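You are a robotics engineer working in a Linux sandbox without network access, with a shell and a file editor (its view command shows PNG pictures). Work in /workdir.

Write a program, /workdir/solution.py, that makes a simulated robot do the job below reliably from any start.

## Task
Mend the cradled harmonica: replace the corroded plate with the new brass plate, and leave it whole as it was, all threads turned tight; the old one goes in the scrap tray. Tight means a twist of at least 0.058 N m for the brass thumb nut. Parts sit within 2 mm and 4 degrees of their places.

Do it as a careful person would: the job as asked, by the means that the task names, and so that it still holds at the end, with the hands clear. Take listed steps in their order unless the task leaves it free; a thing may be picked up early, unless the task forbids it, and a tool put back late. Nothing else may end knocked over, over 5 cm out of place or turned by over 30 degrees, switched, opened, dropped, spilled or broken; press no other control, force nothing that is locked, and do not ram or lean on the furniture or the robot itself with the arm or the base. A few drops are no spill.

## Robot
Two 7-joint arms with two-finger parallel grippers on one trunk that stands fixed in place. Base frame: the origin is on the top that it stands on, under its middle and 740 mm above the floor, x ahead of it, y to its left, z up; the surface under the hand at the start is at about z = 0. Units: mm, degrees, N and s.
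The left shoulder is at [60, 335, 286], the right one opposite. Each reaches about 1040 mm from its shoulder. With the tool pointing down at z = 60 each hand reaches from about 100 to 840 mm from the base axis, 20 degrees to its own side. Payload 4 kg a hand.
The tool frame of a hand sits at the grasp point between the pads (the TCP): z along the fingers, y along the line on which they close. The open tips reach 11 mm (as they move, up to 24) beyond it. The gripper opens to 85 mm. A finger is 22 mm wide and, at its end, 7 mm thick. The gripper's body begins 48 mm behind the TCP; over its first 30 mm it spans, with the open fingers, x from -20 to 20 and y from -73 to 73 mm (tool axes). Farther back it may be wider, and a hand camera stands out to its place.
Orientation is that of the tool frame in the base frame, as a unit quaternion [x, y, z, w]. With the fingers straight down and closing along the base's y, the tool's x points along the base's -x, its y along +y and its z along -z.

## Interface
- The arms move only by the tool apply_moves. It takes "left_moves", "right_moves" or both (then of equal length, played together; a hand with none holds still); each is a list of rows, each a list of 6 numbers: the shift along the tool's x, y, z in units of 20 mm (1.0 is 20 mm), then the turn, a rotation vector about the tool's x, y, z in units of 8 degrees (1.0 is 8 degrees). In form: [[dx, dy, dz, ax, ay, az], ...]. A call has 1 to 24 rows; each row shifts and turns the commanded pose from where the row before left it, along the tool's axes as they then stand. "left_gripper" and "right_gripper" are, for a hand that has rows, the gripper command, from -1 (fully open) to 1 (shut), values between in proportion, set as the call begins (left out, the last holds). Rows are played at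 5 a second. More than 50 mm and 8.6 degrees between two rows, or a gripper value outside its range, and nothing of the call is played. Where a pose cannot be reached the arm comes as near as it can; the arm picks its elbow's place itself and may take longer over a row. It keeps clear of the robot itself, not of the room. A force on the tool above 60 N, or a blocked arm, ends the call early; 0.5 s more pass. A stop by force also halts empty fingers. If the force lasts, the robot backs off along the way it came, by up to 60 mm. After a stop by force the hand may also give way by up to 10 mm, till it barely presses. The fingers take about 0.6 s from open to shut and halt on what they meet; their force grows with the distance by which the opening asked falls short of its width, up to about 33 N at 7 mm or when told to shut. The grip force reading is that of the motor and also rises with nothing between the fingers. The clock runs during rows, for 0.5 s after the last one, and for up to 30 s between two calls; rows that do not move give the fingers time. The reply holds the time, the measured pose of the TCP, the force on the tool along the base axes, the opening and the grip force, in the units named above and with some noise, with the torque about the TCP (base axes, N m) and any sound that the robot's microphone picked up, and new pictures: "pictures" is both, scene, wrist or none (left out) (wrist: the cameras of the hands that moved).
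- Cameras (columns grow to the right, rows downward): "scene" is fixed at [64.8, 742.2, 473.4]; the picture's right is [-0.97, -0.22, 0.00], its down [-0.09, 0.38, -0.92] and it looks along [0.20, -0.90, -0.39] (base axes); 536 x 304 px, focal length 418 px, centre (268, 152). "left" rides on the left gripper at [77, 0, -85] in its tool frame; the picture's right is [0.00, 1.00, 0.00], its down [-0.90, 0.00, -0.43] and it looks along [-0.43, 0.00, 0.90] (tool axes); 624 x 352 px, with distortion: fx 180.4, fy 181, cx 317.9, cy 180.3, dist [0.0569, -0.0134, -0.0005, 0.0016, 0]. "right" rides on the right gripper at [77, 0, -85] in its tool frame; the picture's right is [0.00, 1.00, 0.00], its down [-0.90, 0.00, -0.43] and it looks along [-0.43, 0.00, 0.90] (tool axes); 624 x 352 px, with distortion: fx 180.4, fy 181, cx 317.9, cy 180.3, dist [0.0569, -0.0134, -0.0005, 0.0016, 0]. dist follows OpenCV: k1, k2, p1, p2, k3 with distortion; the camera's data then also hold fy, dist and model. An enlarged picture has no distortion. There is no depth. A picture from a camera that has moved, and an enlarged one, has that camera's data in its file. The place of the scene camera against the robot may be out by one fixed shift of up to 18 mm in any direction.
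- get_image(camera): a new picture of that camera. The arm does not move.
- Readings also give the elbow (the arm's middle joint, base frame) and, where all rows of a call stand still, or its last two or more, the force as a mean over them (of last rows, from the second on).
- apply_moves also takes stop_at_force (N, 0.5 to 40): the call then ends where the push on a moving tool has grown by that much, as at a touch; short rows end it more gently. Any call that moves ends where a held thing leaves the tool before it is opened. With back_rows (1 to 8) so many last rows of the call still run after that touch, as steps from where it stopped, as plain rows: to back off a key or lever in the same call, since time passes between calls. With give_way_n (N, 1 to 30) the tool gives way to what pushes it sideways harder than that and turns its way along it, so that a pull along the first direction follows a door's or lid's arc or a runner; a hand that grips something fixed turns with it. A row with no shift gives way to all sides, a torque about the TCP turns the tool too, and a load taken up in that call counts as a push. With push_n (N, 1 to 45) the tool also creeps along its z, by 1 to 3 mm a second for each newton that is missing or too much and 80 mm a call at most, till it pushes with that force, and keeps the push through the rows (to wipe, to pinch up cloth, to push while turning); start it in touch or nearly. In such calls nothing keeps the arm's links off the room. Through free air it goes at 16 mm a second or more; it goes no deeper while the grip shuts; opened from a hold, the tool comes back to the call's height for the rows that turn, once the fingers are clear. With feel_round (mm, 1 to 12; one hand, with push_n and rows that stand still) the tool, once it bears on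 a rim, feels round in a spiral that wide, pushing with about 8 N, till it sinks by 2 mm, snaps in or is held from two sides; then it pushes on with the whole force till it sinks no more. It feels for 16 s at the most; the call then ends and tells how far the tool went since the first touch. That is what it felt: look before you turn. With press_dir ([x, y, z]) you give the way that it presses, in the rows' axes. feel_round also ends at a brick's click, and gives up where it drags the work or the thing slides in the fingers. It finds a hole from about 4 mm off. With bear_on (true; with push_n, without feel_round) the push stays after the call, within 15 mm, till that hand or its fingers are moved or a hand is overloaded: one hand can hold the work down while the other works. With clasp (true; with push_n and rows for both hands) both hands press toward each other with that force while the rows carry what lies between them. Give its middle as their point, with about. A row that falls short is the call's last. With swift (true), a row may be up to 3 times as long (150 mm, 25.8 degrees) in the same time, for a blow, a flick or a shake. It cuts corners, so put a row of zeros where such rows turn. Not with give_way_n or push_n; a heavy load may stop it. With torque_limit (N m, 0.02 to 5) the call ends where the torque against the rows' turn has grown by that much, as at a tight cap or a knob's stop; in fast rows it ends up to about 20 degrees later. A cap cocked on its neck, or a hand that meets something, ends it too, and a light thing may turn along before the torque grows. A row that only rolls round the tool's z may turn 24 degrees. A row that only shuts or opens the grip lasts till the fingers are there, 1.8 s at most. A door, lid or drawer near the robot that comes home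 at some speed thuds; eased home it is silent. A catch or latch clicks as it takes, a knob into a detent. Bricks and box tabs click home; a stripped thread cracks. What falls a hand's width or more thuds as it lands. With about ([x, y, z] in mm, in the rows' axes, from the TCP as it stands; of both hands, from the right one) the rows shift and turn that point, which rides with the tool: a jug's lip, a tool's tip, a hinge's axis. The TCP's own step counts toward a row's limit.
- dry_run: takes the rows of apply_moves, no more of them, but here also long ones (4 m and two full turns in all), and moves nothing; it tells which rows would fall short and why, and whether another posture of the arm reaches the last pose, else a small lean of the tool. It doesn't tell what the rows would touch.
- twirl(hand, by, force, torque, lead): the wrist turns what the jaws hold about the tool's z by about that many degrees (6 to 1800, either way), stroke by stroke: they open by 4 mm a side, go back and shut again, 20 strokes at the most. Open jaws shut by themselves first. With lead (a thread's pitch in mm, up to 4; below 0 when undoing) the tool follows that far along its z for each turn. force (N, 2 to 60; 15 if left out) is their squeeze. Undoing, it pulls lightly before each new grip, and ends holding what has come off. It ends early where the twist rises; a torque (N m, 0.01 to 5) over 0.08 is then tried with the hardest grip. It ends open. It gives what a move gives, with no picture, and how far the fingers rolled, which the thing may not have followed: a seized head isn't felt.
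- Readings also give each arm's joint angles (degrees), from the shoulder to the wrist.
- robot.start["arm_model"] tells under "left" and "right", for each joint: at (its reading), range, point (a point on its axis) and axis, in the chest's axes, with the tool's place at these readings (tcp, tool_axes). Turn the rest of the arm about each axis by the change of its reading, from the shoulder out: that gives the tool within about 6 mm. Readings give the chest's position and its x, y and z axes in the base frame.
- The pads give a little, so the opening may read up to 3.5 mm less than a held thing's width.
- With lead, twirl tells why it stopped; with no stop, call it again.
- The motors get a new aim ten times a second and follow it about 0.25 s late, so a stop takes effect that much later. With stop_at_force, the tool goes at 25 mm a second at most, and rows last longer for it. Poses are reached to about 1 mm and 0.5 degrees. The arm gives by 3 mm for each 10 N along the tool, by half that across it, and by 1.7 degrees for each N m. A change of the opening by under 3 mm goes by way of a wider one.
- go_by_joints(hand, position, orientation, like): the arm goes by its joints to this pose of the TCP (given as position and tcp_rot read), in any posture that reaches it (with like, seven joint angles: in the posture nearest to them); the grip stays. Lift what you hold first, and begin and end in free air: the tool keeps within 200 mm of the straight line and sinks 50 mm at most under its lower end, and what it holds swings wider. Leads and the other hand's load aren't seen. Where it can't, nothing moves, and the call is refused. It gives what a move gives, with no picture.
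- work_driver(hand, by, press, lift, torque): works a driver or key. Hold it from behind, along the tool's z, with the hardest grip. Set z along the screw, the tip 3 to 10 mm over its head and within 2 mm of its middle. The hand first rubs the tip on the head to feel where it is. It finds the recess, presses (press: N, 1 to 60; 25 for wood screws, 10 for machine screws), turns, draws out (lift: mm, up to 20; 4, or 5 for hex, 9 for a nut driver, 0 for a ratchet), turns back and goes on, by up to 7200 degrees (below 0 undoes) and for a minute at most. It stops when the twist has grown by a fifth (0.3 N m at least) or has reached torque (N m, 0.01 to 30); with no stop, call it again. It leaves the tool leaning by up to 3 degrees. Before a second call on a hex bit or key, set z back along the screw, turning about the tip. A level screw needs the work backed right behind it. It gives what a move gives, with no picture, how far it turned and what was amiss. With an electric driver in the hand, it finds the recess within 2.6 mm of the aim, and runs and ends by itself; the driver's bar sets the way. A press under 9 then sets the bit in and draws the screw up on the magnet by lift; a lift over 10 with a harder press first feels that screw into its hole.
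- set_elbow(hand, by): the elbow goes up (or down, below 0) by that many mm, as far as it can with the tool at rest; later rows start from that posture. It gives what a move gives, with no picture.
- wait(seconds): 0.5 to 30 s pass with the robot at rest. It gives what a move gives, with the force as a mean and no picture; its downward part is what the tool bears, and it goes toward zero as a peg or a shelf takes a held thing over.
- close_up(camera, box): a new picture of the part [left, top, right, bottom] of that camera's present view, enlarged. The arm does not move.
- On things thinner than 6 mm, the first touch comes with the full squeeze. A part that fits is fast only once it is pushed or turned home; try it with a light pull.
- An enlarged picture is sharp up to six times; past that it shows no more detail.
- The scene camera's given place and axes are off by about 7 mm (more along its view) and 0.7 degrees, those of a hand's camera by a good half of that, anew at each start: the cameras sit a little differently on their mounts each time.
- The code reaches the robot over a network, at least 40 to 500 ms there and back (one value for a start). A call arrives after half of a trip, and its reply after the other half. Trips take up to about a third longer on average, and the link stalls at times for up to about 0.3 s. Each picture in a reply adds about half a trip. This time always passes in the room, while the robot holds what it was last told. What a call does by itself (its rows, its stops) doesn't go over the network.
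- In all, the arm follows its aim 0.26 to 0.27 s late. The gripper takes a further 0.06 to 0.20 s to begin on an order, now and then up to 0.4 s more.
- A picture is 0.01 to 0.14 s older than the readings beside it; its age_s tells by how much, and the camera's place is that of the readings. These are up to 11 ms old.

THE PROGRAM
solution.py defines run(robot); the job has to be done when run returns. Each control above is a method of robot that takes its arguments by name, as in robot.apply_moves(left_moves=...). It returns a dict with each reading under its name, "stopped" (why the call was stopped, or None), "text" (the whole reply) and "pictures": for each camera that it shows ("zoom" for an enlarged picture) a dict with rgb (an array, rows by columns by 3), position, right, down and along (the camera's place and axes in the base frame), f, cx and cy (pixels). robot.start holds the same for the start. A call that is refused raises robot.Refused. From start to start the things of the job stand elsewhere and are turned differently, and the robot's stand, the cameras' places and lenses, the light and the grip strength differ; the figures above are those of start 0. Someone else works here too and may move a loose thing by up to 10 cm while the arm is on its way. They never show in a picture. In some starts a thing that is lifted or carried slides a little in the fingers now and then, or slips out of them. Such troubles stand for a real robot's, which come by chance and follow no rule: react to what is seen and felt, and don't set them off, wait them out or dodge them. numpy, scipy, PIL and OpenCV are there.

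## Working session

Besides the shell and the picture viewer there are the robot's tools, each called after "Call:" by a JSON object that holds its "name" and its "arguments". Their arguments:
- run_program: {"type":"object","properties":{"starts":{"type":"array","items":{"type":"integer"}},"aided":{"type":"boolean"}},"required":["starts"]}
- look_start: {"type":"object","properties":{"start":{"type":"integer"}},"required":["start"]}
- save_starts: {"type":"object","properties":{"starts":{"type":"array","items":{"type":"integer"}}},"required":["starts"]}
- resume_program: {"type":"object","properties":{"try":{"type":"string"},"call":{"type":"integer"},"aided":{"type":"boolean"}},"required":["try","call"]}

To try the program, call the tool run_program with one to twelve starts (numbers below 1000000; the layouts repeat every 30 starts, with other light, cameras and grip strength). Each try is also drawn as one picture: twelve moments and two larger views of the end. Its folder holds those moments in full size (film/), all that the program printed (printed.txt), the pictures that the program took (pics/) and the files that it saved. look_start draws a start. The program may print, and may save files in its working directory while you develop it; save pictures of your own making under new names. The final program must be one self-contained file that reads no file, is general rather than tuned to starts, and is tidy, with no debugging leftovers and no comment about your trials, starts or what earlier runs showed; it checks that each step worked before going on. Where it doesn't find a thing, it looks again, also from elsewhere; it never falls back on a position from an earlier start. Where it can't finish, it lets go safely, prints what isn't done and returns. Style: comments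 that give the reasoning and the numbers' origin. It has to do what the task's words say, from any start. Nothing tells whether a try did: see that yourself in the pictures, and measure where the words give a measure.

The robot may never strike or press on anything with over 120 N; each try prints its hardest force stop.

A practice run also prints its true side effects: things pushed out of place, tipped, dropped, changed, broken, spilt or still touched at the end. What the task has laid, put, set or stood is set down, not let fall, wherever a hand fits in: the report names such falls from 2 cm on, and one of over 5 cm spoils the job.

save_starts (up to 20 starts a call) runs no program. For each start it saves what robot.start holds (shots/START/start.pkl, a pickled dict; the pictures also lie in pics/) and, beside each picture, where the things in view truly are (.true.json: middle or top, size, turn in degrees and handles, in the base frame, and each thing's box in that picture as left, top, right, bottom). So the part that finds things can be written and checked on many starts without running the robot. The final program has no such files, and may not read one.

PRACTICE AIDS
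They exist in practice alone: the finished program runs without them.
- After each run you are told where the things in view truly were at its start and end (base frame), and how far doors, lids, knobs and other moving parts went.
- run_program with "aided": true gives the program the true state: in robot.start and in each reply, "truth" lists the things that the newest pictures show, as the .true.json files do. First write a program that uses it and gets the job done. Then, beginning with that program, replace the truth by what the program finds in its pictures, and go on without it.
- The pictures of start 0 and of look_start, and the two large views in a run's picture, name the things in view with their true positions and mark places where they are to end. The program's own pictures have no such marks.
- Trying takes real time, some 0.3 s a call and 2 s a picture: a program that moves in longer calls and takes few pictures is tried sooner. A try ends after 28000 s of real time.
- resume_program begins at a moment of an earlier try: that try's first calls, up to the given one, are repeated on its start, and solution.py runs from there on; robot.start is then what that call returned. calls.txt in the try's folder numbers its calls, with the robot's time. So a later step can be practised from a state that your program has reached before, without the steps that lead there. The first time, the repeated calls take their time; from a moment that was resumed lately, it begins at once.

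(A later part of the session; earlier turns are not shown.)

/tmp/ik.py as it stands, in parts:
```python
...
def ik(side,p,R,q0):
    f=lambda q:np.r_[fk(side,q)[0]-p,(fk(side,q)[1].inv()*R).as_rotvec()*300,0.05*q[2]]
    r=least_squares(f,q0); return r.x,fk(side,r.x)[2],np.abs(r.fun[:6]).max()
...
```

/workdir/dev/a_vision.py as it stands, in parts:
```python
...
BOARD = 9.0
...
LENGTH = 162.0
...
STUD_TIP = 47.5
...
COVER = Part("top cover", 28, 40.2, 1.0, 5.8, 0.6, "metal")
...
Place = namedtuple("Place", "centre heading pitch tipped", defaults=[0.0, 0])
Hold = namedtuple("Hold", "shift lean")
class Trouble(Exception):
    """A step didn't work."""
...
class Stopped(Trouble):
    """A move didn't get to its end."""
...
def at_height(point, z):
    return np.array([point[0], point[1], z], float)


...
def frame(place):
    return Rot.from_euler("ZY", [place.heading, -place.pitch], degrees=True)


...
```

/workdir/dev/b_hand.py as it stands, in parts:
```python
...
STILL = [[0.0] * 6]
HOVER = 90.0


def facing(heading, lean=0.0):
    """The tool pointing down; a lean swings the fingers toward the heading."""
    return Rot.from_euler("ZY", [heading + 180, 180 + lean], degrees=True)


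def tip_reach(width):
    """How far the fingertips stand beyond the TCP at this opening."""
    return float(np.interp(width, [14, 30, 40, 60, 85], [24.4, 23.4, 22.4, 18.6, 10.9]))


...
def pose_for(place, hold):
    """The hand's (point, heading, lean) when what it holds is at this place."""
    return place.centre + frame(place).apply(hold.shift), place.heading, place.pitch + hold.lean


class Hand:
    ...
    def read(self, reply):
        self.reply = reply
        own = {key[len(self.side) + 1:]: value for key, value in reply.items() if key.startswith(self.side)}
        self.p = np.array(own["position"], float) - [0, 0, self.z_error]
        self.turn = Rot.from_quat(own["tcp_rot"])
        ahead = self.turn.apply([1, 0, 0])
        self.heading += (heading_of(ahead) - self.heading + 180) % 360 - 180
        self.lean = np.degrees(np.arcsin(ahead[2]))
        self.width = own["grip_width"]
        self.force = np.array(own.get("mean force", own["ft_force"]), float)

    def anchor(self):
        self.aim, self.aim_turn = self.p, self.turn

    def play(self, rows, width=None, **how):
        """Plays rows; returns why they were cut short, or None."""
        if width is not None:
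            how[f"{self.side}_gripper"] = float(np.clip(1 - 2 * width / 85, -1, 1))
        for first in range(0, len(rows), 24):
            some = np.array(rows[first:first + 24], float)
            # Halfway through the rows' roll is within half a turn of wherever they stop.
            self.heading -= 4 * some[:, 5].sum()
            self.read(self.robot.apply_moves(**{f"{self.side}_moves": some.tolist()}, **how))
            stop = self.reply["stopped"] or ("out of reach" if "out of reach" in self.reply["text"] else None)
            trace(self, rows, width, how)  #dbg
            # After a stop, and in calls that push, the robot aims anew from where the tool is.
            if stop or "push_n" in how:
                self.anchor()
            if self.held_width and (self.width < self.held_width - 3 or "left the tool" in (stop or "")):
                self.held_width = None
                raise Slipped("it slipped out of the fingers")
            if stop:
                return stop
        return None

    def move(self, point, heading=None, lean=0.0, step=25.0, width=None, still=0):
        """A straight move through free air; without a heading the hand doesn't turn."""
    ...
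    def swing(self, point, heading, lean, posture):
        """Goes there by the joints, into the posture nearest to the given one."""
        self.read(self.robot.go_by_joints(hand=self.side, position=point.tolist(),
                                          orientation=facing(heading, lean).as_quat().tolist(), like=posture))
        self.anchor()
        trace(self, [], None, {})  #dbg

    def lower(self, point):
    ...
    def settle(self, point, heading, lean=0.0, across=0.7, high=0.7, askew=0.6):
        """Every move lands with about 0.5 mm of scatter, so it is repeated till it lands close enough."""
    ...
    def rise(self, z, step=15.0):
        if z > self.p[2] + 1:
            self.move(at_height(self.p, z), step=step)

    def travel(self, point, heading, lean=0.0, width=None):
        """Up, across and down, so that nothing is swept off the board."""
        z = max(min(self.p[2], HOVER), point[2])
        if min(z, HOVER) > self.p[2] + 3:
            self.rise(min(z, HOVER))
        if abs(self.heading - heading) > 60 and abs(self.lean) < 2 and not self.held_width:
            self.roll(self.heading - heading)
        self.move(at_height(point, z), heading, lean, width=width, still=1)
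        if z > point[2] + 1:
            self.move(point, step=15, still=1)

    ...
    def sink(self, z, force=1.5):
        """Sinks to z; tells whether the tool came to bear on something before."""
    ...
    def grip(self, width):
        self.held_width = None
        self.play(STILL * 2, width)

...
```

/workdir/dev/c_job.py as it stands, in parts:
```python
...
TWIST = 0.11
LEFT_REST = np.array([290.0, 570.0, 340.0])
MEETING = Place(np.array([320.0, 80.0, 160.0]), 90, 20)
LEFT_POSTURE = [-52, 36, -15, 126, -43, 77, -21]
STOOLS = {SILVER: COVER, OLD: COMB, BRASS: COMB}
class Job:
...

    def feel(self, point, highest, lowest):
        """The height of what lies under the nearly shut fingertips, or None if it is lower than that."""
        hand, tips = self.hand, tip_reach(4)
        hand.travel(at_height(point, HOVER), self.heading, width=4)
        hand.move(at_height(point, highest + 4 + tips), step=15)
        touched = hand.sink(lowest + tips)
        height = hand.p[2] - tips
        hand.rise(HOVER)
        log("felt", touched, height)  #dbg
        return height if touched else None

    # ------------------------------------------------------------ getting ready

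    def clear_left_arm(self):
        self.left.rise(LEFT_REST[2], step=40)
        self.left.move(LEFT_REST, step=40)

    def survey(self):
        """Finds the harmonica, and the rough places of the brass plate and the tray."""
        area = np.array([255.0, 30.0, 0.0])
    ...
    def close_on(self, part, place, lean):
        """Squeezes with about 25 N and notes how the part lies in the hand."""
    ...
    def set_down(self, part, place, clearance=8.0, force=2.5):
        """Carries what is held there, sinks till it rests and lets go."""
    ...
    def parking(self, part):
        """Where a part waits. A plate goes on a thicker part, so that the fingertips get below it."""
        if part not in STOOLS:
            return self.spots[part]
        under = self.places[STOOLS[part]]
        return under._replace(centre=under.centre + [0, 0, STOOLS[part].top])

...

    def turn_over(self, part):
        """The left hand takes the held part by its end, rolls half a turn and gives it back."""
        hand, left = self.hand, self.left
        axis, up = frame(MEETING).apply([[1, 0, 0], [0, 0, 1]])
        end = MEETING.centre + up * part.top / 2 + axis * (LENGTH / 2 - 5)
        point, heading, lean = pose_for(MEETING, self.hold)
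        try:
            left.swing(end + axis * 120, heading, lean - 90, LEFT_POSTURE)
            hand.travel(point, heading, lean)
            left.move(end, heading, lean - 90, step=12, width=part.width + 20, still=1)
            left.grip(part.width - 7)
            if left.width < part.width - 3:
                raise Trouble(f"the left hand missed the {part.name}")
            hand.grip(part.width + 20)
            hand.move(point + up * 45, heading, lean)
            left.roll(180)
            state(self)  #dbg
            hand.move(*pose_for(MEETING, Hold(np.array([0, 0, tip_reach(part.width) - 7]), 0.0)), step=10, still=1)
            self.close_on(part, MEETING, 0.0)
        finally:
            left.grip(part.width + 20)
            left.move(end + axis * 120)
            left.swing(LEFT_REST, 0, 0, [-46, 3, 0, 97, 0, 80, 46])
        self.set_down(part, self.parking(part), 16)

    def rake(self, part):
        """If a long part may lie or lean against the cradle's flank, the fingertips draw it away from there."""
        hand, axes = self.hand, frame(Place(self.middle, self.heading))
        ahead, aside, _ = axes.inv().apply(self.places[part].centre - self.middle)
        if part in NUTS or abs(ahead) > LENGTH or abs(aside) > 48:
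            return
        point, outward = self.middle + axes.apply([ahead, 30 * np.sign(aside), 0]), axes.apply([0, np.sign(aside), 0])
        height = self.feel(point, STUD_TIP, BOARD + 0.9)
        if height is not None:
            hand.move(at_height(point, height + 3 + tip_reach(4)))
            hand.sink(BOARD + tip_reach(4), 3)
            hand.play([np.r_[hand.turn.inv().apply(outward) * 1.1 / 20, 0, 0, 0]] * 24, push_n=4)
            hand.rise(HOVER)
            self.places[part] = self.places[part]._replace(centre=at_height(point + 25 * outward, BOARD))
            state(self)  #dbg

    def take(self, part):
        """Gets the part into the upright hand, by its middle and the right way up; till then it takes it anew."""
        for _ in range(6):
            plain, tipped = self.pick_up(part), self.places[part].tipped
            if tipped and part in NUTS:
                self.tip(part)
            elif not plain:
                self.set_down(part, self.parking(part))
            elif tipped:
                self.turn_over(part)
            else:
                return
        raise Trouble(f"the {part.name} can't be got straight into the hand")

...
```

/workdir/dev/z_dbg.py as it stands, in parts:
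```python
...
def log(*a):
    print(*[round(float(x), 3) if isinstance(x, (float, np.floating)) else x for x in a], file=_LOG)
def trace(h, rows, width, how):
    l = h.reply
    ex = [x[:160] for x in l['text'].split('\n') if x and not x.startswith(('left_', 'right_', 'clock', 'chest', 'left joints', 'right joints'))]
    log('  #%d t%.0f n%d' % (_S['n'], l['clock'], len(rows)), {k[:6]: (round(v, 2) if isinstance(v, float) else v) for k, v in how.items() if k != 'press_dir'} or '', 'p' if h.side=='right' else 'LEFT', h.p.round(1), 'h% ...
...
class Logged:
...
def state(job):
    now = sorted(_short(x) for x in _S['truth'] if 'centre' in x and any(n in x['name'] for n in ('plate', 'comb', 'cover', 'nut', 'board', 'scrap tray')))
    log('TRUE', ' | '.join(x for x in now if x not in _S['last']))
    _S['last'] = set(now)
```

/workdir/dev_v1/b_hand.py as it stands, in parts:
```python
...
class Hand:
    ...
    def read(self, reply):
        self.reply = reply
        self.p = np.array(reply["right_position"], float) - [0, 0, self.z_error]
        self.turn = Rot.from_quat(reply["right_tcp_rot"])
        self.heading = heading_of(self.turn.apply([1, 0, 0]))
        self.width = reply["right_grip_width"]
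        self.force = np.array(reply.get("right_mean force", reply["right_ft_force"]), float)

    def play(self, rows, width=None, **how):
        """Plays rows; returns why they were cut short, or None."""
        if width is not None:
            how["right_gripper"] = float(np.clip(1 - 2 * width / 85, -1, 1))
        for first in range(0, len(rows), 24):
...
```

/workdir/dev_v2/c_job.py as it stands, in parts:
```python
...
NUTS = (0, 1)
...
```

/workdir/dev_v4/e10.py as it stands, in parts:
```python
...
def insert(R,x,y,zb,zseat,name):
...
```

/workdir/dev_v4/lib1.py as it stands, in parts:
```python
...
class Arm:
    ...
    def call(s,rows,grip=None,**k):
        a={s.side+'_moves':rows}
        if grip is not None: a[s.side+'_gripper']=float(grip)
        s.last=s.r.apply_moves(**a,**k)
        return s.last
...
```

```bash
cd /workdir && tail -6 runs/033_start39/log.txt | cut -c1-260; echo; awk '/DROP silver/{f=1} f' runs/033_start30/log.txt | grep -vE "close_up|hole score" | sed -n '6,75p' | cut -c1-215
```

```text
  #36 t75 n4  p [281.8  95.8 236.5] h89.8 F [ 0.8 -0.3  0.6] T [0.0, 0.0, 0.0] w 36.9 g 0.0 J [66, 26, 6, 85, -3, 68, 30] 
  #37 t78 n7 {'right_': 0.91} p [275.1  95.5  90.3] h90.2 F [0.1 0.7 0.3] T [0.0, 0.01, 0.0] w 3.2 g 0.0 J [65, 37, 3, 97, -3, 45, 29] 
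  #38 t80 n4 {'stop_a': 4} p [275.1  95.8  41.2] h90.2 F [-0.2 -0.4  0.1] T [-0.01, 0.02, 0.03] w 3.2 g 0.0 J [66, 42, 4, 99, -4, 38, 31] 
  #39 t84 n12 {'push_n': 1.5} p [275.   95.6  33.1] h90.2 F [-0.1 -0.1 -0.1] T [0.05, 0.01, 0.01] w 3.2 g 0.0 J [65, 43, 4, 100, -4, 37, 31] 
  #40 t86 n4 {'push_n': 1.5} p [275.   96.3  33.2] h90.2 F [-0.2  0.   1.3] T [-0.06, 0.07, -0.02] w 2.8 g 1.3 J [65, 43, 4, 99, -4, 37, 31] 
  #41 t87 n4  p [275.6  96.4  33.4] h90.2 F [-0.4 -0.1 -0.5] T [0.02, 0.03, -0.01] w 3.2 g 0.1 J [65, 43, 4, 99, -4, 37, 31] ['stopped in row 1 (right hand): the held thing left the tool; the commanded pose is now the measured one']

  #452 t848 n7  p [216.  73.  89.] h89.8 F [ 0.8 -0.9 -0.6] T [0.02, -0.02, -0.03] w 44.8 g 0.1 J [62, 33, -9, 106, 8, 40, 13] 
ring (1.0, 2.0) score 0.84 at [215.71 167.13  47.5 ] from [215.71 167.58  47.5 ]
studs [215.68 167.41  47.5  215.59  21.53  47.5 ] 145.876
  #454 t850 n6  p [249.1 -40.8  89. ] h89.7 F [0.5 0.5 0.2] T [-0.01, 0.01, -0.01] w 44.8 g 0.1 J [48, 26, -10, 122, 8, 31, 24] 
  #456 t854 n4  p [178.4 -40.5  91.4] h89.8 F [ 0.9  0.3 -0.3] T [-0.04, 0.01, -0.01] w 44.8 g 0.0 J [58, 22, -10, 128, 8, 29, 13] 
  #458 t857 n8  p [247.9 104.6  88. ] h89.8 F [-0.4  0.1  0.1] T [-0.02, 0.0, 0.01] w 44.8 g 0.0 J [59, 37, -10, 98, 9, 44, 15] 
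  #460 t860 n4  p [179.8 104.4  89.6] h90.2 F [ 0.6 -0.4  0. ] T [0.01, 0.03, 0.01] w 44.8 g 0.1 J [68, 35, -9, 102, 7, 43, 8] 
measure silver plate [249.09 108.53   9.22] 90.166 0.289 span 145.677 dots [1.   0.22]
  #462 t864 n9  p [323.9  -6.8  89.3] h90.2 F [0.6 0.5 0.8] T [-0.01, -0.01, 0.01] w 44.8 g 0.0 J [43, 32, -10, 109, 9, 39, 31] 
  #464 t867 n4  p [252.3  -6.5  88.7] h89.7 F [ 0.3  0.7 -0.3] T [-0.02, 0.0, 0.03] w 44.8 g 0.2 J [51, 28, -10, 116, 9, 35, 21] 
  #466 t870 n8  p [322.8 139.1  90.7] h89.7 F [-0.2  0.1 -0.4] T [0.0, 0.03, 0.0] w 44.8 g 0.1 J [54, 44, -10, 83, 9, 53, 21] 
  #468 t874 n4  p [253.  138.5  90.6] h90.2 F [-0.2  0.3  0.5] T [0.0, 0.02, -0.01] w 44.8 g 0.1 J [60, 40, -10, 91, 9, 48, 15] 
measure top cover [322.9  143.43   9.65] 90.338 0.111 span 145.918 dots [1.07 0.1 ]
  #470 t876 n6 {'right_': 0.15} p [249.9 101.6  90.2] h90.0 F [ 0.6  1.1 -0.8] T [0.0, 0.01, 0.01] w 36.0 g 0.0 J [28, 37, -33, 129, 7, -10, 30] 
  #471 t878 n5 {'stop_a': 4} p [249.3 101.4  63.6] h89.9 F [ 0.6 -1.   1.7] T [0.0, 0.01, -0.03] w 36.0 g 0.0 J [30, 41, -30, 130, 8, -15, 31] ["stopped in row 4 (right hand): the force on the tool changed by as muc
overlap -6.868 35 -27.323
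  #472 t879 n2  p [249.9 101.5  90.8] h89.9 F [0.1 0.  0.2] T [-0.01, -0.02, 0.01] w 36.0 g 0.0 J [28, 37, -33, 129, 8, -10, 30] 
  #473 t881 n6 {'right_': 0.91} p [245.6 109.   89.7] h90.2 F [ 0.  -0.2 -0.1] T [-0.02, 0.01, 0.0] w 3.9 g 0.0 J [61, 37, -9, 97, 8, 45, 16] 
  #474 t882 n1 {'stop_a': 4} p [245.6 108.9  75.7] h90.2 F [-0.3 -0.3  0.8] T [0.0, 0.01, -0.03] w 3.9 g 0.1 J [61, 39, -9, 98, 8, 43, 15] 
  #475 t886 n12 {'push_n': 1.5} p [245.4 108.7  67.7] h90.2 F [ 0.1 -0.1  0.2] T [-0.04, -0.02, 0.0] w 3.9 g 0.0 J [61, 39, -8, 98, 8, 42, 15] 
  #476 t889 n12 {'push_n': 1.5} p [245.  109.   59.8] h90.2 F [0.2 0.1 0. ] T [-0.01, 0.0, 0.0] w 3.9 g 0.0 J [61, 40, -8, 98, 8, 41, 15] 
  #477 t892 n12 {'push_n': 1.5} p [245.8 108.9  53.2] h90.2 F [-0.  -0.1  0.1] T [-0.01, 0.02, -0.02] w 3.9 g 0.1 J [61, 41, -8, 99, 8, 40, 15] 
  #478 t895 n12 {'push_n': 1.5} p [245.6 109.3  45.5] h90.2 F [-0.   0.   0.1] T [-0.01, -0.04, 0.02] w 3.9 g 0.0 J [61, 42, -8, 99, 9, 39, 15] 
  #479 t898 n12 {'push_n': 1.5} p [246.4 109.   40.4] h90.2 F [ 0.9 -0.1  0.6] T [-0.02, 0.02, 0.0] w 3.6 g 0.1 J [61, 42, -8, 99, 9, 38, 15] 
  #480 t900 n7 {'push_n': 1.5} p [246.1 109.3  39.5] h90.2 F [1.6 0.2 1.2] T [0.05, -0.03, 0.02] w 3.6 g 0.0 J [61, 42, -8, 99, 9, 38, 15] 
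  #481 t902 n6 {'push_n': 1.5} p [246.1 109.3  39.6] h90.1 F [0.9 0.2 1.6] T [-0.04, -0.01, 0.0] w 3.9 g 0.0 J [61, 42, -8, 99, 9, 38, 15] 
  #482 t903 n4  p [245.9 109.1  90.6] h90.1 F [-0.3 -0.4  0.4] T [-0.02, -0.03, 0.03] w 3.9 g 0.1 J [60, 37, -9, 97, 8, 45, 15] 
felt True 15.2
  #483 t906 n2 {'stop_a': 4} p [244.9 108.1  43.9] h90.1 F [ 1.8 -0.6 -0.3] T [0.01, -0.05, 0.02] w 3.4 g 0.0 J [61, 42, -8, 99, 9, 38, 14] ["stopped in row 2 (right hand): the force on the tool changed by as much a
SETBACK install silver plate a move was stopped (stopped in row 2 (right hand): the force on the tool changed by as much as was asked; the commanded pose now lies on the row's line, as far along as the tool got)
TRUE corrp [216, 94, 28] y-90 t0 z[27, 28] | lowec [216, 94, 34] y-90 t0 z[21, 48] | silvp [250, 109, 10] y-90 t0 z[9, 11] | woodc [216, 94, 33] y-90 t0 z[28, 38]
  #484 t907 n2 {'right_': 0.78} p [246.3 108.2  45.3] h90.1 F [ 3.9 -0.   1.2] T [0.02, -0.02, 0.03] w 9.0 g 0.0 J [61, 42, -8, 99, 9, 38, 14] 
  #485 t908 n4  p [246.8 108.   90.2] h90.1 F [ 0.  -0.9 -0.1] T [-0.05, 0.06, 0.0] w 9.6 g 0.1 J [60, 37, -9, 97, 8, 45, 15] 
  #486 t911 n9  p [215.9 -71.9  91.3] h90.1 F [-0.4  0.4  0.1] T [0.02, 0.03, 0.04] w 9.6 g 0.1 J [49, 22, -11, 130, 9, 28, 21] 
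ring (1.0, 2.0) score 0.82 at [216.04  21.23  47.5 ] from [215.59  21.53  47.5 ]
  #488 t913 n7  p [215.3  73.6  91.4] h90.2 F [-0.6  0.4  0.4] T [-0.01, 0.02, 0.01] w 9.6 g 0.0 J [61, 33, -11, 106, 9, 41, 12] 
ring (1.0, 2.0) score 0.83 at [216.28 167.26  47.5 ] from [215.68 167.41  47.5 ]
studs [216.3  167.48  47.5  216.02  21.51  47.5 ] 145.97
  #490 t915 n6  p [248.9 -41.6  89.2] h90.2 F [-0.6  0.5  0.3] T [0.0, 0.01, -0.02] w 9.6 g 0.1 J [47, 26, -11, 122, 8, 32, 24] 
  #492 t918 n4  p [180.9 -41.2  90.2] h90.2 F [0.3 0.  0.9] T [0.01, 0.01, 0.03] w 9.6 g 0.2 J [58, 23, -11, 128, 8, 29, 14] 
  #494 t922 n8  p [249.1 104.3  89.4] h90.1 F [0.5 0.  0.2] T [0.03, 0.0, 0.0] w 9.6 g 0.0 J [59, 37, -10, 98, 9, 45, 15] 
  #496 t926 n4  p [179.9 103.1  90.8] h90.1 F [ 0.   0.3 -0.4] T [-0.04, 0.02, 0.0] w 9.6 g 0.1 J [67, 35, -10, 103, 9, 42, 7] 
measure silver plate [249.2  108.48   8.8 ] 90.197 0.075 span 146.034 dots [0.99 0.36]
  #498 t929 n9  p [322.3  -6.1  86.7] h90.1 F [-0.5 -0.1 -0.4] T [-0.01, -0.04, -0.03] w 9.6 g 0.1 J [43, 32, -11, 109, 9, 38, 30] 
  #500 t932 n1  p [322.3  -6.2  89. ] h90.1 F [-0.1  0.3 -0.1] T [0.02, 0.02, 0.06] w 9.6 g 0.0 J [43, 32, -11, 109, 9, 38, 30] 
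  #501 t934 n4  p [252.9  -7.1  91.2] h90.1 F [0.4 0.2 0.5] T [0.01, -0.01, 0.02] w 9.6 g 0.1 J [50, 28, -11, 116, 9, 35, 22] 
  #503 t937 n8  p [323.5 140.1  90.3] h90.2 F [ 0.1 -0.3 -0.3] T [0.0, 0.05, 0.01] w 9.6 g 0.2 J [54, 44, -11, 83, 9, 53, 22] 
  #505 t940 n4  p [253.3 138.9  90.8] h89.6 F [-0.8  0.1  0.8] T [-0.01, 0.01, 0.02] w 9.6 g 0.0 J [60, 40, -11, 90, 9, 49, 14] 
measure top cover [322.88 143.25   9.22] 90.264 0.161 span 146.11 dots [1.07 0.1 ]
  #507 t943 n6 {'right_': 0.15} p [249.8 101.8  90.8] h90.3 F [ 0.8 -1.1  0. ] T [-0.01, 0.04, -0.01] w 36.3 g 0.1 J [28, 37, -33, 129, 9, -10, 29] 
  #508 t945 n5 {'stop_a': 4} p [249.7 102.4  63.6] h90.2 F [-0.3 -0.7  1.7] T [-0.02, 0.02, 0.01] w 36.3 g 0.3 J [30, 41, -30, 130, 9, -15, 31] ["stopped in row 4 (right hand): the force on the tool changed by as mu
overlap -6.868 35 -27.323
  #509 t946 n2  p [250.  102.5  89.9] h90.3 F [-0.2  0.7  1.2] T [0.01, -0.02, -0.01] w 36.3 g 0.0 J [28, 37, -33, 129, 9, -10, 29] 
  #510 t948 n6 {'right_': 0.91} p [246.1 108.2  89.7] h89.8 F [-0.5  0.6  0.8] T [0.01, 0.0, -0.01] w 3.3 g 0.0 J [60, 37, -10, 97, 8, 45, 15] 
  #511 t949 n1 {'stop_a': 4} p [246.  108.3  75.8] h89.8 F [ 0.3 -0.2  0. ] T [-0.01, 0.01, 0.0] w 3.3 g 0.1 J [60, 39, -9, 98, 8, 43, 15] 
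  #512 t952 n12 {'push_n': 1.5} p [245.8 108.5  69.3] h89.8 F [-0.1 -0.   0.1] T [0.01, 0.0, 0.01] w 3.3 g 0.1 J [60, 39, -9, 98, 9, 42, 15] 
  #513 t955 n12 {'push_n': 1.5} p [246.2 108.8  61.2] h89.8 F [ 0.1 -0.1 -0. ] T [-0.01, -0.01, -0.04] w 3.3 g 0.0 J [60, 40, -9, 98, 9, 41, 14] 
  #514 t958 n12 {'push_n': 1.5} p [245.9 109.3  53.2] h89.9 F [-0.1  0.2  0. ] T [0.01, 0.01, -0.01] w 3.3 g 0.1 J [60, 41, -9, 99, 9, 40, 14] 
  #515 t961 n12 {'push_n': 1.5} p [246.1 109.3  46.3] h89.9 F [-0.2 -0.2 -0. ] T [-0.02, -0.02, -0.04] w 3.3 g 0.1 J [60, 42, -9, 99, 9, 39, 14] 
  #516 t964 n12 {'push_n': 1.5} p [246.3 108.6  39.5] h89.9 F [ 0.1 -0.2  0.5] T [-0.02, 0.05, 0.03] w 3.3 g 0.1 J [60, 42, -9, 99, 9, 38, 14] 
  #517 t966 n6 {'push_n': 1.5} p [246.3 108.5  39.5] h89.9 F [ 0.  -0.4  1.8] T [-0.01, 0.01, -0.04] w 3.3 g 0.0 J [60, 42, -9, 99, 9, 38, 14] 
  #518 t968 n4  p [246.2 108.2  89.2] h89.8 F [-0.3 -0.5  0.3] T [-0.01, 0.01, 0.0] w 3.3 g 0.1 J [60, 37, -10, 97, 8, 45, 15] 
felt True 15.1
  #519 t970 n2 {'stop_a': 4} p [247.  108.9  40.6] h89.8 F [-0.2  0.   0.6] T [-0.02, 0.01, 0.0] w 3.3 g 0.0 J [60, 42, -9, 99, 10, 38, 14] 
  #520 t972 n4 {'push_n': 3} p [247.3 109.2  39.5] h89.9 F [-0.4 -0.6  3. ] T [-0.05, 0.06, 0.01] w 3.3 g 0.1 J [60, 43, -9, 99, 10, 38, 14] 
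  #521 t973 n3 {'push_n': 3} p [247.3 109.2  39.5] h89.9 F [-0.2 -0.8  2.8] T [-0.02, 0.02, 0.03] w 3.3 g 0.1 J [60, 43, -9, 99, 10, 38, 14] 
  #522 t978 n24 {'push_n': 4} p [271.9 110.   34.4] h89.9 F [-1.8  0.8  4. ] T [0.01, 0.04, -0.04] w 3.3 g 0.7 J [57, 44, -9, 97, 10, 39, 16] 
  #523 t980 n4  p [272.9 109.3  90.3] h89.8 F [ 0.9 -0.5  0.7] T [0.0, -0.03, -0.01] w 3.3 g 0.1 J [56, 39, -11, 95, 9, 46, 17] 
TRUE corrp [216, 95, 28] y-90 t0 z[27, 29] | lowec [217, 95, 34] y-90 t0 z[21, 48] | woodc [217, 95, 34] y-90 t0 z[29, 39]
  #524 t982 n8  p [272.3 -42.4  90. ] h89.8 F [ 0.4 -0.2 -1.6] T [0.03, -0.01, 0.02] w 3.3 g 0.1 J [43, 27, -12, 120, 10, 33, 26] 
```

```bash
cd /workdir && grep -B4 -A1 "SETBACK.*left the tool" runs/033_start3[24]/log.txt | cut -c18-230; grep -E "^felt|^TRUE.*silv" runs/033_start32/log.txt | tail -14 | cut -c1-150
```

```text
log.txt-  #216 t462 n12 {'push_n': 1.5} p [297.2  29.   45.3] h90.3 F [ 0.1  0.  -0. ] T [0.02, -0.01, -0.02] w 4.0 g 0.0 J [80, 41, 35, 109, -36, 40, 67] 
log.txt-  #217 t465 n12 {'push_n': 1.5} p [297.4  29.6  39.1] h90.3 F [-0.1  0.1  0.9] T [0.04, -0.01, 0.0] w 0.0 g 30.2 J [79, 42, 34, 109, -37, 39, 67] 
log.txt-  #218 t467 n5 {'push_n': 1.5} p [297.3  29.5  39.1] h90.3 F [-0.4  0.2  1.9] T [0.04, 0.01, 0.0] w 0.0 g 29.9 J [79, 42, 34, 109, -37, 39, 67] 
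log.txt-  #219 t468 n4  p [297.6  29.4  47.9] h90.3 F [ 0.9  0.2 -0.5] T [0.02, 0.02, 0.01] w 4.1 g 0.1 J [80, 41, 35, 109, -35, 40, 66] ['stopped in row 3 (right hand): the held thing left the tool; the commanded
log.txt:SETBACK install top cover a move was stopped (stopped in row 3 (right hand): the held thing left the tool; the commanded pose is now the measured one)
log.txt-TRUE corrp [267, 46, 28] y-90 t0 z[27, 29]

log.txt-  #964 t1762 n5 {'push_n': 3} p [247.1 103.7  39.3] h89.7 F [0.  0.1 1.5] T [0.02, 0.04, 0.0] w 2.6 g 0.1 J [63, 42, -3, 100, 3, 37, 20] 
log.txt-  #965 t1763 n3 {'push_n': 3} p [247.1 103.7  39.3] h89.7 F [-0.3 -0.8  3.6] T [-0.02, 0.06, -0.03] w 3.2 g 0.0 J [63, 42, -3, 100, 3, 37, 20] 
log.txt-  #966 t1769 n24 {'push_n': 4} p [273.2 103.   34.8] h89.8 F [-0.6  2.   3.5] T [0.02, 0.07, 0.02] w 0.0 g 3.1 J [61, 43, -4, 98, 4, 38, 22] 
log.txt-  #967 t1770 n4  p [274.4 102.8  44. ] h89.7 F [-1.2  0.9  2.2] T [-0.02, 0.05, 0.0] w 2.9 g 0.0 J [60, 42, -4, 98, 4, 39, 22] ['stopped in row 3 (right hand): the held thing left the tool; the commanded p
log.txt:SETBACK install silver plate a move was stopped (stopped in row 3 (right hand): the held thing left the tool; the commanded pose is now the measured one)
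log.txt-TRUE corrp [217, 94, 28] y-90 t0 z[27, 29] | lowec [217, 94, 34] y-90 t0 z[21, 48] | woodc [217, 94, 34] y-90 t0 z[29, 39]

log.txt-  #1281 t2332 n7 {'push_n': 3} p [249.3 106.3  43.5] h90.2 F [2.  0.  1.9] T [-0.01, 0.02, 0.0] w 3.4 g 0.1 J [58, 42, -11, 99, 12, 38, 13] 
log.txt-  #1282 t2334 n5 {'push_n': 3} p [249.3 106.2  43.5] h90.2 F [2.7 1.  2.8] T [0.01, -0.04, 0.0] w 3.4 g 0.0 J [58, 42, -11, 99, 12, 38, 13] 
log.txt-  #1283 t2339 n24 {'push_n': 4} p [274.6 106.3  33.6] h90.2 F [-1.9  1.2  4.1] T [-0.03, 0.13, -0.02] w 3.0 g 0.6 J [56, 44, -11, 97, 12, 38, 15] 
log.txt-  #1284 t2340 n4  p [275.4 105.9  33.4] h90.2 F [ 0.4 -0.5  1. ] T [-0.02, 0.01, 0.0] w 3.5 g 0.0 J [56, 44, -11, 97, 12, 38, 15] ['stopped in row 1 (right hand): the held thing left the tool; the commande
log.txt:SETBACK install silver plate a move was stopped (stopped in row 1 (right hand): the held thing left the tool; the commanded pose is now the measured one)
log.txt-TRUE brasn [217, 215, 14] y157 t0 z[9, 20] | brasn [218, -20, 14] y157 t0 z[9, 20] | brasp [212, -120, 18] y-90 t0 z[17, 18] | corrp [216, 94, 28] y-90 t0 z[27, 28] | lowec [217, 94, 34] y-90 t0 z[21, 47] 
TRUE corrp [266, 46, 28] y-90 t0 z[27, 29] | silvp [266, 46, 39] y-90 t0 z[39, 40] | topc [305, 28, 12] y-89 t180 z[9, 15] | woodc [266, 46, 34] y-90 
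felt True 15.2
TRUE corrp [266, 45, 28] y-90 t0 z[27, 29] | lowec [267, 45, 34] y-90 t0 z[21, 48] | silvp [266, 45, 39] y-90 t0 z[39, 40] | topc [306, 28, 12] y-89 t
felt True 15.1
felt True 15.2
felt True 34.1
felt True 15.2
felt True 15.3
felt True 15.2
felt True 15.2
felt True 21.3
TRUE silvp [267, 45, 54] y-90 t0 z[53, 54] | topc [369, -72, 12] y-90 t0 z[9, 15]
felt True 23.5
TRUE lowec [266, 45, 34] y-90 t0 z[21, 48] | silvp [286, 33, 23] y-90 t67 z[9, 37]
```

```bash
cd /workdir && grep -n -m1 -B14 "SETBACK.*out of reach" runs/033_start30/log.txt | grep -vE "close_up|hole score" | cut -c1-400; grep -B1 "SETBACK.*out of reach" runs/033_start30/log.txt | grep "#" | cut -c1-330
```

```text
1136-  #830 t1594 n6 {'push_n': 1.5} p [247.  107.9  39.5] h89.8 F [0.1 0.3 1.8] T [-0.01, 0.03, 0.0] w 4.6 g 0.0 J [36, 55, -52, 98, -126, -54, 159] 
1137-  #831 t1596 n4  p [246.6 108.6  89. ] h89.8 F [-0.3  0.8 -0.4] T [-0.01, 0.01, 0.02] w 4.6 g 0.1 J [34, 51, -57, 96, -130, -59, 161] 
1138-felt True 15.1
1139-  #832 t1598 n2 {'stop_a': 4} p [246.6 107.3  41.6] h89.8 F [-0.4  0.6 -0.6] T [0.0, -0.02, 0.0] w 4.6 g 0.0 J [35, 55, -53, 98, -125, -54, 158] 
1140-  #833 t1600 n4 {'push_n': 3} p [246.6 107.2  39.4] h89.8 F [-0.2 -1.   2.6] T [-0.02, 0.08, 0.04] w 4.6 g 0.0 J [35, 56, -53, 98, -125, -54, 158] 
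1141-  #834 t1601 n3 {'push_n': 3} p [246.6 107.2  39.4] h89.8 F [-0.1 -0.7  3.1] T [-0.01, 0.05, -0.01] w 4.6 g 0.1 J [35, 56, -53, 98, -125, -54, 158] 
1142-  #835 t1606 n24 {'push_n': 4} p [272.4 107.4  34.7] h89.5 F [-2.   0.7  3.2] T [-0.01, 0.07, -0.03] w 4.0 g 0.7 J [33, 57, -53, 96, -125, -55, 161] 
1143-  #836 t1608 n4  p [274.4 107.   88.4] h89.4 F [-0.4  1.  -0.9] T [0.01, 0.01, -0.04] w 4.0 g 0.1 J [31, 53, -58, 94, -129, -61, 164] 
1144-TRUE corrp [216, 94, 28] y-90 t0 z[27, 29] | woodc [216, 94, 34] y-90 t0 z[29, 39]
1145-  #837 t1610 n7  p [273.2 -42.7  88.4] h90.1 F [0.1 0.9 0.1] T [-0.02, -0.03, 0.0] w 4.0 g 0.1 J [12, 43, -61, 119, -127, -49, 164] 
1148-  #839 t1614 n4  p [271.4 -42.2  88.8] h131.0 F [-0.4  0.2 -0.8] T [0.0, 0.02, -0.02] w 4.0 g 0.2 J [15, 95, -118, 120, -99, -117, 175] ['right hand out of reach, approached as far as the arm can: row 2 (row 2: joint 6, 7 at its end (1 is at the shoulder); short by 2.0 mm and 4.0 degrees)']
1149-  #840 t1615 n10  p [270.2 -41.1  90.5] h131.5 F [ 0.1 -0.1 -0.8] T [0.0, -0.03, 0.0] w 4.0 g 0.1 J [15, 95, -118, 119, -99, -117, 175] ['right hand out of reach, approached as far as the arm can: row 1 (row 1: joint 6, 7 at its end (1 is at the shoulder); short by 22.0 mm and 5.0 degrees)']
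1150:SETBACK install silver plate a move was stopped (out of reach)
  #840 t1615 n10  p [270.2 -41.1  90.5] h131.5 F [ 0.1 -0.1 -0.8] T [0.0, -0.03, 0.0] w 4.0 g 0.1 J [15, 95, -118, 119, -99, -117, 175] ['right hand out of reach, approached as far as the arm can: row 1 (row 1: joint 6, 7 at its end (1 is at the shoulder); short by 22.0 mm and 5.0 degrees)']
  #848 t1626 n10  p [270.7 -40.4  90. ] h131.0 F [-0.7 -0.3  0.7] T [-0.01, -0.02, 0.0] w 4.0 g 0.0 J [15, 95, -118, 119, -99, -117, 175] ['right hand out of reach, approached as far as the arm can: row 1 (row 1: joint 6, 7 at its end (1 is at the shoulder); short by 22.0 mm and 5.0 degrees)']
  #856 t1636 n10  p [269.3 -40.5  91.3] h131.2 F [ 1.2 -0.9 -0.2] T [0.0, 0.01, -0.02] w 4.0 g 0.0 J [15, 95, -118, 119, -99, -117, 175] ['right hand out of reach, approached as far as the arm can: row 1 (row 1: joint 6, 7 at its end (1 is at the shoulder); short by 23.0 mm and 5.0 degrees)']
  #864 t1647 n10  p [270.2 -41.3  91.2] h131.2 F [ 0.6  0.2 -0.5] T [0.02, 0.03, 0.0] w 4.0 g 0.1 J [15, 95, -118, 119, -99, -117, 175] ['right hand out of reach, approached as far as the arm can: row 1 (row 1: joint 6, 7 at its end (1 is at the shoulder); short by 22.0 mm and 5.0 degrees)']
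```

```bash
cd /workdir && python3 - <<'E'
import re,glob,numpy as np
for d in sorted(glob.glob('runs/02[78]_*'))+sorted(glob.glob('runs/033_start3[024]')):
    J=[];H=[]
    for l in open(d+'/log.txt'):
        m=re.search(r' p \[(.*?)\] h(\S+).* J \[(.*?)\]',l)
        if m: J.append([int(x) for x in m.group(3).split(',')]); H.append(float(m.group(2)))
    J=np.array(J);H=np.array(H); n=np.abs(H-90)<15
    print(d[5:].ljust(12),'all J2max',J[:,1].max(),'J3',J[:,2].min(),J[:,2].max(),'J5',J[:,4].min(),J[:,4].max(),'J6min',J[:,5].min(),'J7',J[:,6].min(),J[:,6].max(),'| h90: J3',J[n,2].min(),J[n,2].max(),'J5',J[n,4].min(),J[n,4].max())
E
```

```text
027_start12  all J2max 68 J3 -95 73 J5 -60 68 J6min 11 J7 -112 142 | h90: J3 -43 15 J5 -12 42
027_start14  all J2max 73 J3 -95 68 J5 -60 67 J6min 20 J7 -130 146 | h90: J3 -39 60 J5 -46 38
027_start2   all J2max 67 J3 -103 74 J5 -60 65 J6min 10 J7 -109 158 | h90: J3 -36 17 J5 -15 35
027_start5   all J2max 65 J3 -97 74 J5 -62 68 J6min 15 J7 -108 140 | h90: J3 -34 9 J5 -7 38
028_start1   all J2max 77 J3 -85 79 J5 -55 71 J6min 13 J7 -139 144 | h90: J3 -63 79 J5 -55 60
028_start13  all J2max 66 J3 -94 71 J5 -59 67 J6min 11 J7 -106 147 | h90: J3 -37 10 J5 -9 36
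028_start16  all J2max 68 J3 -90 69 J5 -54 68 J6min 17 J7 -121 146 | h90: J3 -38 65 J5 -48 39
028_start17  all J2max 76 J3 -85 74 J5 -62 71 J6min 24 J7 -117 167 | h90: J3 -36 65 J5 -52 34
028_start18  all J2max 73 J3 -92 67 J5 -54 66 J6min -14 J7 -125 143 | h90: J3 -37 63 J5 -47 38
028_start27  all J2max 71 J3 -97 66 J5 -55 74 J6min -22 J7 -120 154 | h90: J3 -44 36 J5 -27 41
028_start29  all J2max 69 J3 -96 78 J5 -61 66 J6min 17 J7 -126 163 | h90: J3 -36 50 J5 -38 32
028_start3   all J2max 70 J3 -100 75 J5 -55 69 J6min 10 J7 -122 137 | h90: J3 -30 41 J5 -31 32
028_start6   all J2max 69 J3 -100 66 J5 -55 68 J6min 12 J7 -119 140 | h90: J3 -41 32 J5 -25 39
028_start8   all J2max 72 J3 -89 83 J5 -66 69 J6min 20 J7 -107 151 | h90: J3 -52 60 J5 -46 48
033_start30  all J2max 95 J3 -118 65 J5 -131 64 J6min -117 J7 -106 175 | h90: J3 -104 38 J5 -131 34
033_start32  all J2max 65 J3 -77 73 J5 -94 65 J6min 22 J7 -92 168 | h90: J3 -29 59 J5 -94 31
033_start34  all J2max 77 J3 -99 65 J5 -55 76 J6min -21 J7 -107 136 | h90: J3 -62 32 J5 -25 44
```

```bash
cd /workdir && python3 - <<'E'
p='/workdir/dev/b_hand.py'; s=open(p).read()
s=s.replace('''        self.width = own["grip_width"]
''','''        self.width, self.joints = own["grip_width"], own["joint angles"]
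''')
s=s.replace('''        if stop:
            raise Stopped(f"a move was stopped ({stop})")
''','''        # Nearly shut fingers that have touched something count as holding it, and their leaving ends the call.
        if "left the tool" in (stop or ""):
            return self.move(point, heading, lean, step, still=still)
        if stop:
            raise Stopped(f"a move was stopped ({stop})")
''')
s=s.replace('''        self.read(self.robot.go_by_joints(hand=self.side, position=point.tolist(),
                                          orientation=facing(heading, lean).as_quat().tolist(), like=posture))
        self.anchor()
        trace(self, [], None, {})  #dbg
''','''        self.heading = heading
        self.read(self.robot.go_by_joints(hand=self.side, position=list(map(float, point)), like=posture,
                                          orientation=facing(heading, lean).as_quat().tolist()))
        self.anchor()
        trace(self, [], None, {'swing': 1})  #dbg
        if self.reply["stopped"]:
            raise Stopped(f"a move was stopped ({self.reply['stopped']})")
''')
s=s.replace('''        z = max(min(self.p[2], HOVER), point[2])
''','''        # Leaning takes joint 6 through zero, from where rows can bring the wrist back flipped.
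        if not self.held_width and (self.joints[5] < 3 or abs(self.joints[4]) > 85):
            self.rise(170)
            self.swing(*RIGHT_REST)
        z = max(min(self.p[2], HOVER), point[2])
''')
s=s.replace('HOVER = 90.0\n','''HOVER = 90.0
RIGHT_REST = ([280, 50, 235], 90, 0, [60, 22, 0, 90, 0, 68, 30])
LEFT_REST = ([290, 570, 340], 0, 0, [-46, 3, 0, 97, 0, 80, 46])
''')
open(p,'w').write(s)

p='/workdir/dev/c_job.py'; s=open(p).read()
s=s.replace('LEFT_REST = np.array([290.0, 570.0, 340.0])\n','')
s=s.replace('LEFT_POSTURE = [-52, 36, -15, 126, -43, 77, -21]','LEFT_POSTURE = [-46, 46, -30, 137, -60, 52]')
s=s.replace('''        self.left.rise(LEFT_REST[2], step=40)
        self.left.move(LEFT_REST, step=40)
''','''        self.left.rise(340, step=40)
        self.left.swing(*LEFT_REST)
''')
a=s.index('    def turn_over'); b=s.index('    def take(')
s=s[:a]+'''    def turn_over(self, part):
        """The left hand takes the held part by its end, rolls half a turn and gives it back."""
        hand, left = self.hand, self.left
        axis, up = frame(MEETING).apply([[1, 0, 0], [0, 0, 1]])
        end = MEETING.centre + up * part.top / 2 + axis * (LENGTH / 2 - 5)
        before, after = (90, -70, LEFT_POSTURE + [-12]), (-90, 70, LEFT_POSTURE + [168])
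        point, heading, lean = pose_for(MEETING, self.hold)
        try:
            left.swing(end + 80 * axis, *before)
            hand.travel(point, heading, lean)
            left.swing(end, *before)
            left.grip(part.width - 7)
            if left.width < part.width - 3:
                raise Trouble(f"the left hand missed the {part.name}")
            hand.grip(part.width + 20)
            hand.move(point + 45 * up, heading, lean)
            left.swing(end, *after)
            state(self)  #dbg
            hand.move(*pose_for(MEETING, Hold(np.array([0, 0, tip_reach(part.width) - 7]), 0.0)), step=10, still=1)
            self.close_on(part, MEETING, 0.0)
        finally:
            left.grip(85)
            left.swing(end + 80 * axis, *after)
            left.swing(*LEFT_REST)
        self.set_down(part, self.parking(part), 16)

    def rake(self, part):
        """If a long part may stand or lie against the cradle's flank, the fingertips draw it away from there."""
        hand, axes = self.hand, frame(Place(self.middle, self.heading))
        ahead, aside, _ = axes.inv().apply(self.places[part].centre - self.middle)
        if part in NUTS or abs(ahead) > LENGTH or abs(aside) > 48:
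            return
        outward = axes.apply([0, np.sign(aside), 0])
        for distance, lowest in ((27.3, 28), (31, BOARD + 0.9)):
            point = self.middle + axes.apply([ahead, 0, 0]) + distance * outward
            if self.touch(point, self.heading + 90, STUD_TIP - 4, lowest) is not None:
                hand.play([np.r_[hand.turn.inv().apply(outward) * 1.1 / 20, 0, 0, 0]] * 24, push_n=4)
                self.places[part] = self.places[part]._replace(centre=at_height(point + 20 * outward, BOARD))
                state(self)  #dbg
            hand.rise(HOVER)

'''+s[b:]
a=s.index('    def feel'); b=s.index('    # ------------------------------------------------------------ getting ready')
s=s[:a]+'''    def touch(self, point, heading, highest, lowest):
        """The height at which the nearly shut fingertips come to bear, or None if they get down to the lowest."""
        hand, tips = self.hand, tip_reach(4)
        hand.travel(at_height(point, HOVER), heading, width=4)
        hand.settle(at_height(point, highest + 4 + tips), heading, across=0.5, high=1.5)
        touched = hand.sink(lowest + tips)
        log("felt", touched, hand.p[2] - tips)  #dbg
        return hand.p[2] - tips if touched else None

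    def feel(self, point, highest, lowest):
        height = self.touch(point, self.heading, highest, lowest)
        self.hand.rise(HOVER)
        return height

'''+s[b:]
open(p,'w').write(s)
E
cat > dev/x7.py <<'E'

def run(robot):
    robot = Logged(robot)
    job = Job(robot); hand, left = job.hand, job.left
    job.clear_left_arm()
    hand.rise(310, step=25)
    hand.travel(np.array([217, 95, 150.]), 90, width=28)
    job.hold = Hold(np.array([0, 0, 24.]), 0.0)
    job.close_on = lambda *a: log('meet', left.joints, left.reply['left_elbow'], left.p, left.heading, left.lean)
    job.set_down = lambda *a: hand.travel(np.array([327, 95, 90.]), 90)
    job.spots[COVER] = None
    part = COVER._replace(width=2.9)
    job.spots[part] = None
    job.turn_over(part)
    hand.rise(170); hand.swing(*RIGHT_REST)
E
./build.sh dev/x7.py; python3 - <<'E'
import sys; sys.path.insert(0,'/tmp')
from ik import *
print(ik('right',np.array([280,50,235]),facing(90),np.array([60,22,0,90,0,68,30.])))
E
```

```text
built
(array([60., 22., -0., 94., -0., 65., 30.]), array([ 142., -199.,  678.]), np.float64(6.74162947689183e-11))
```

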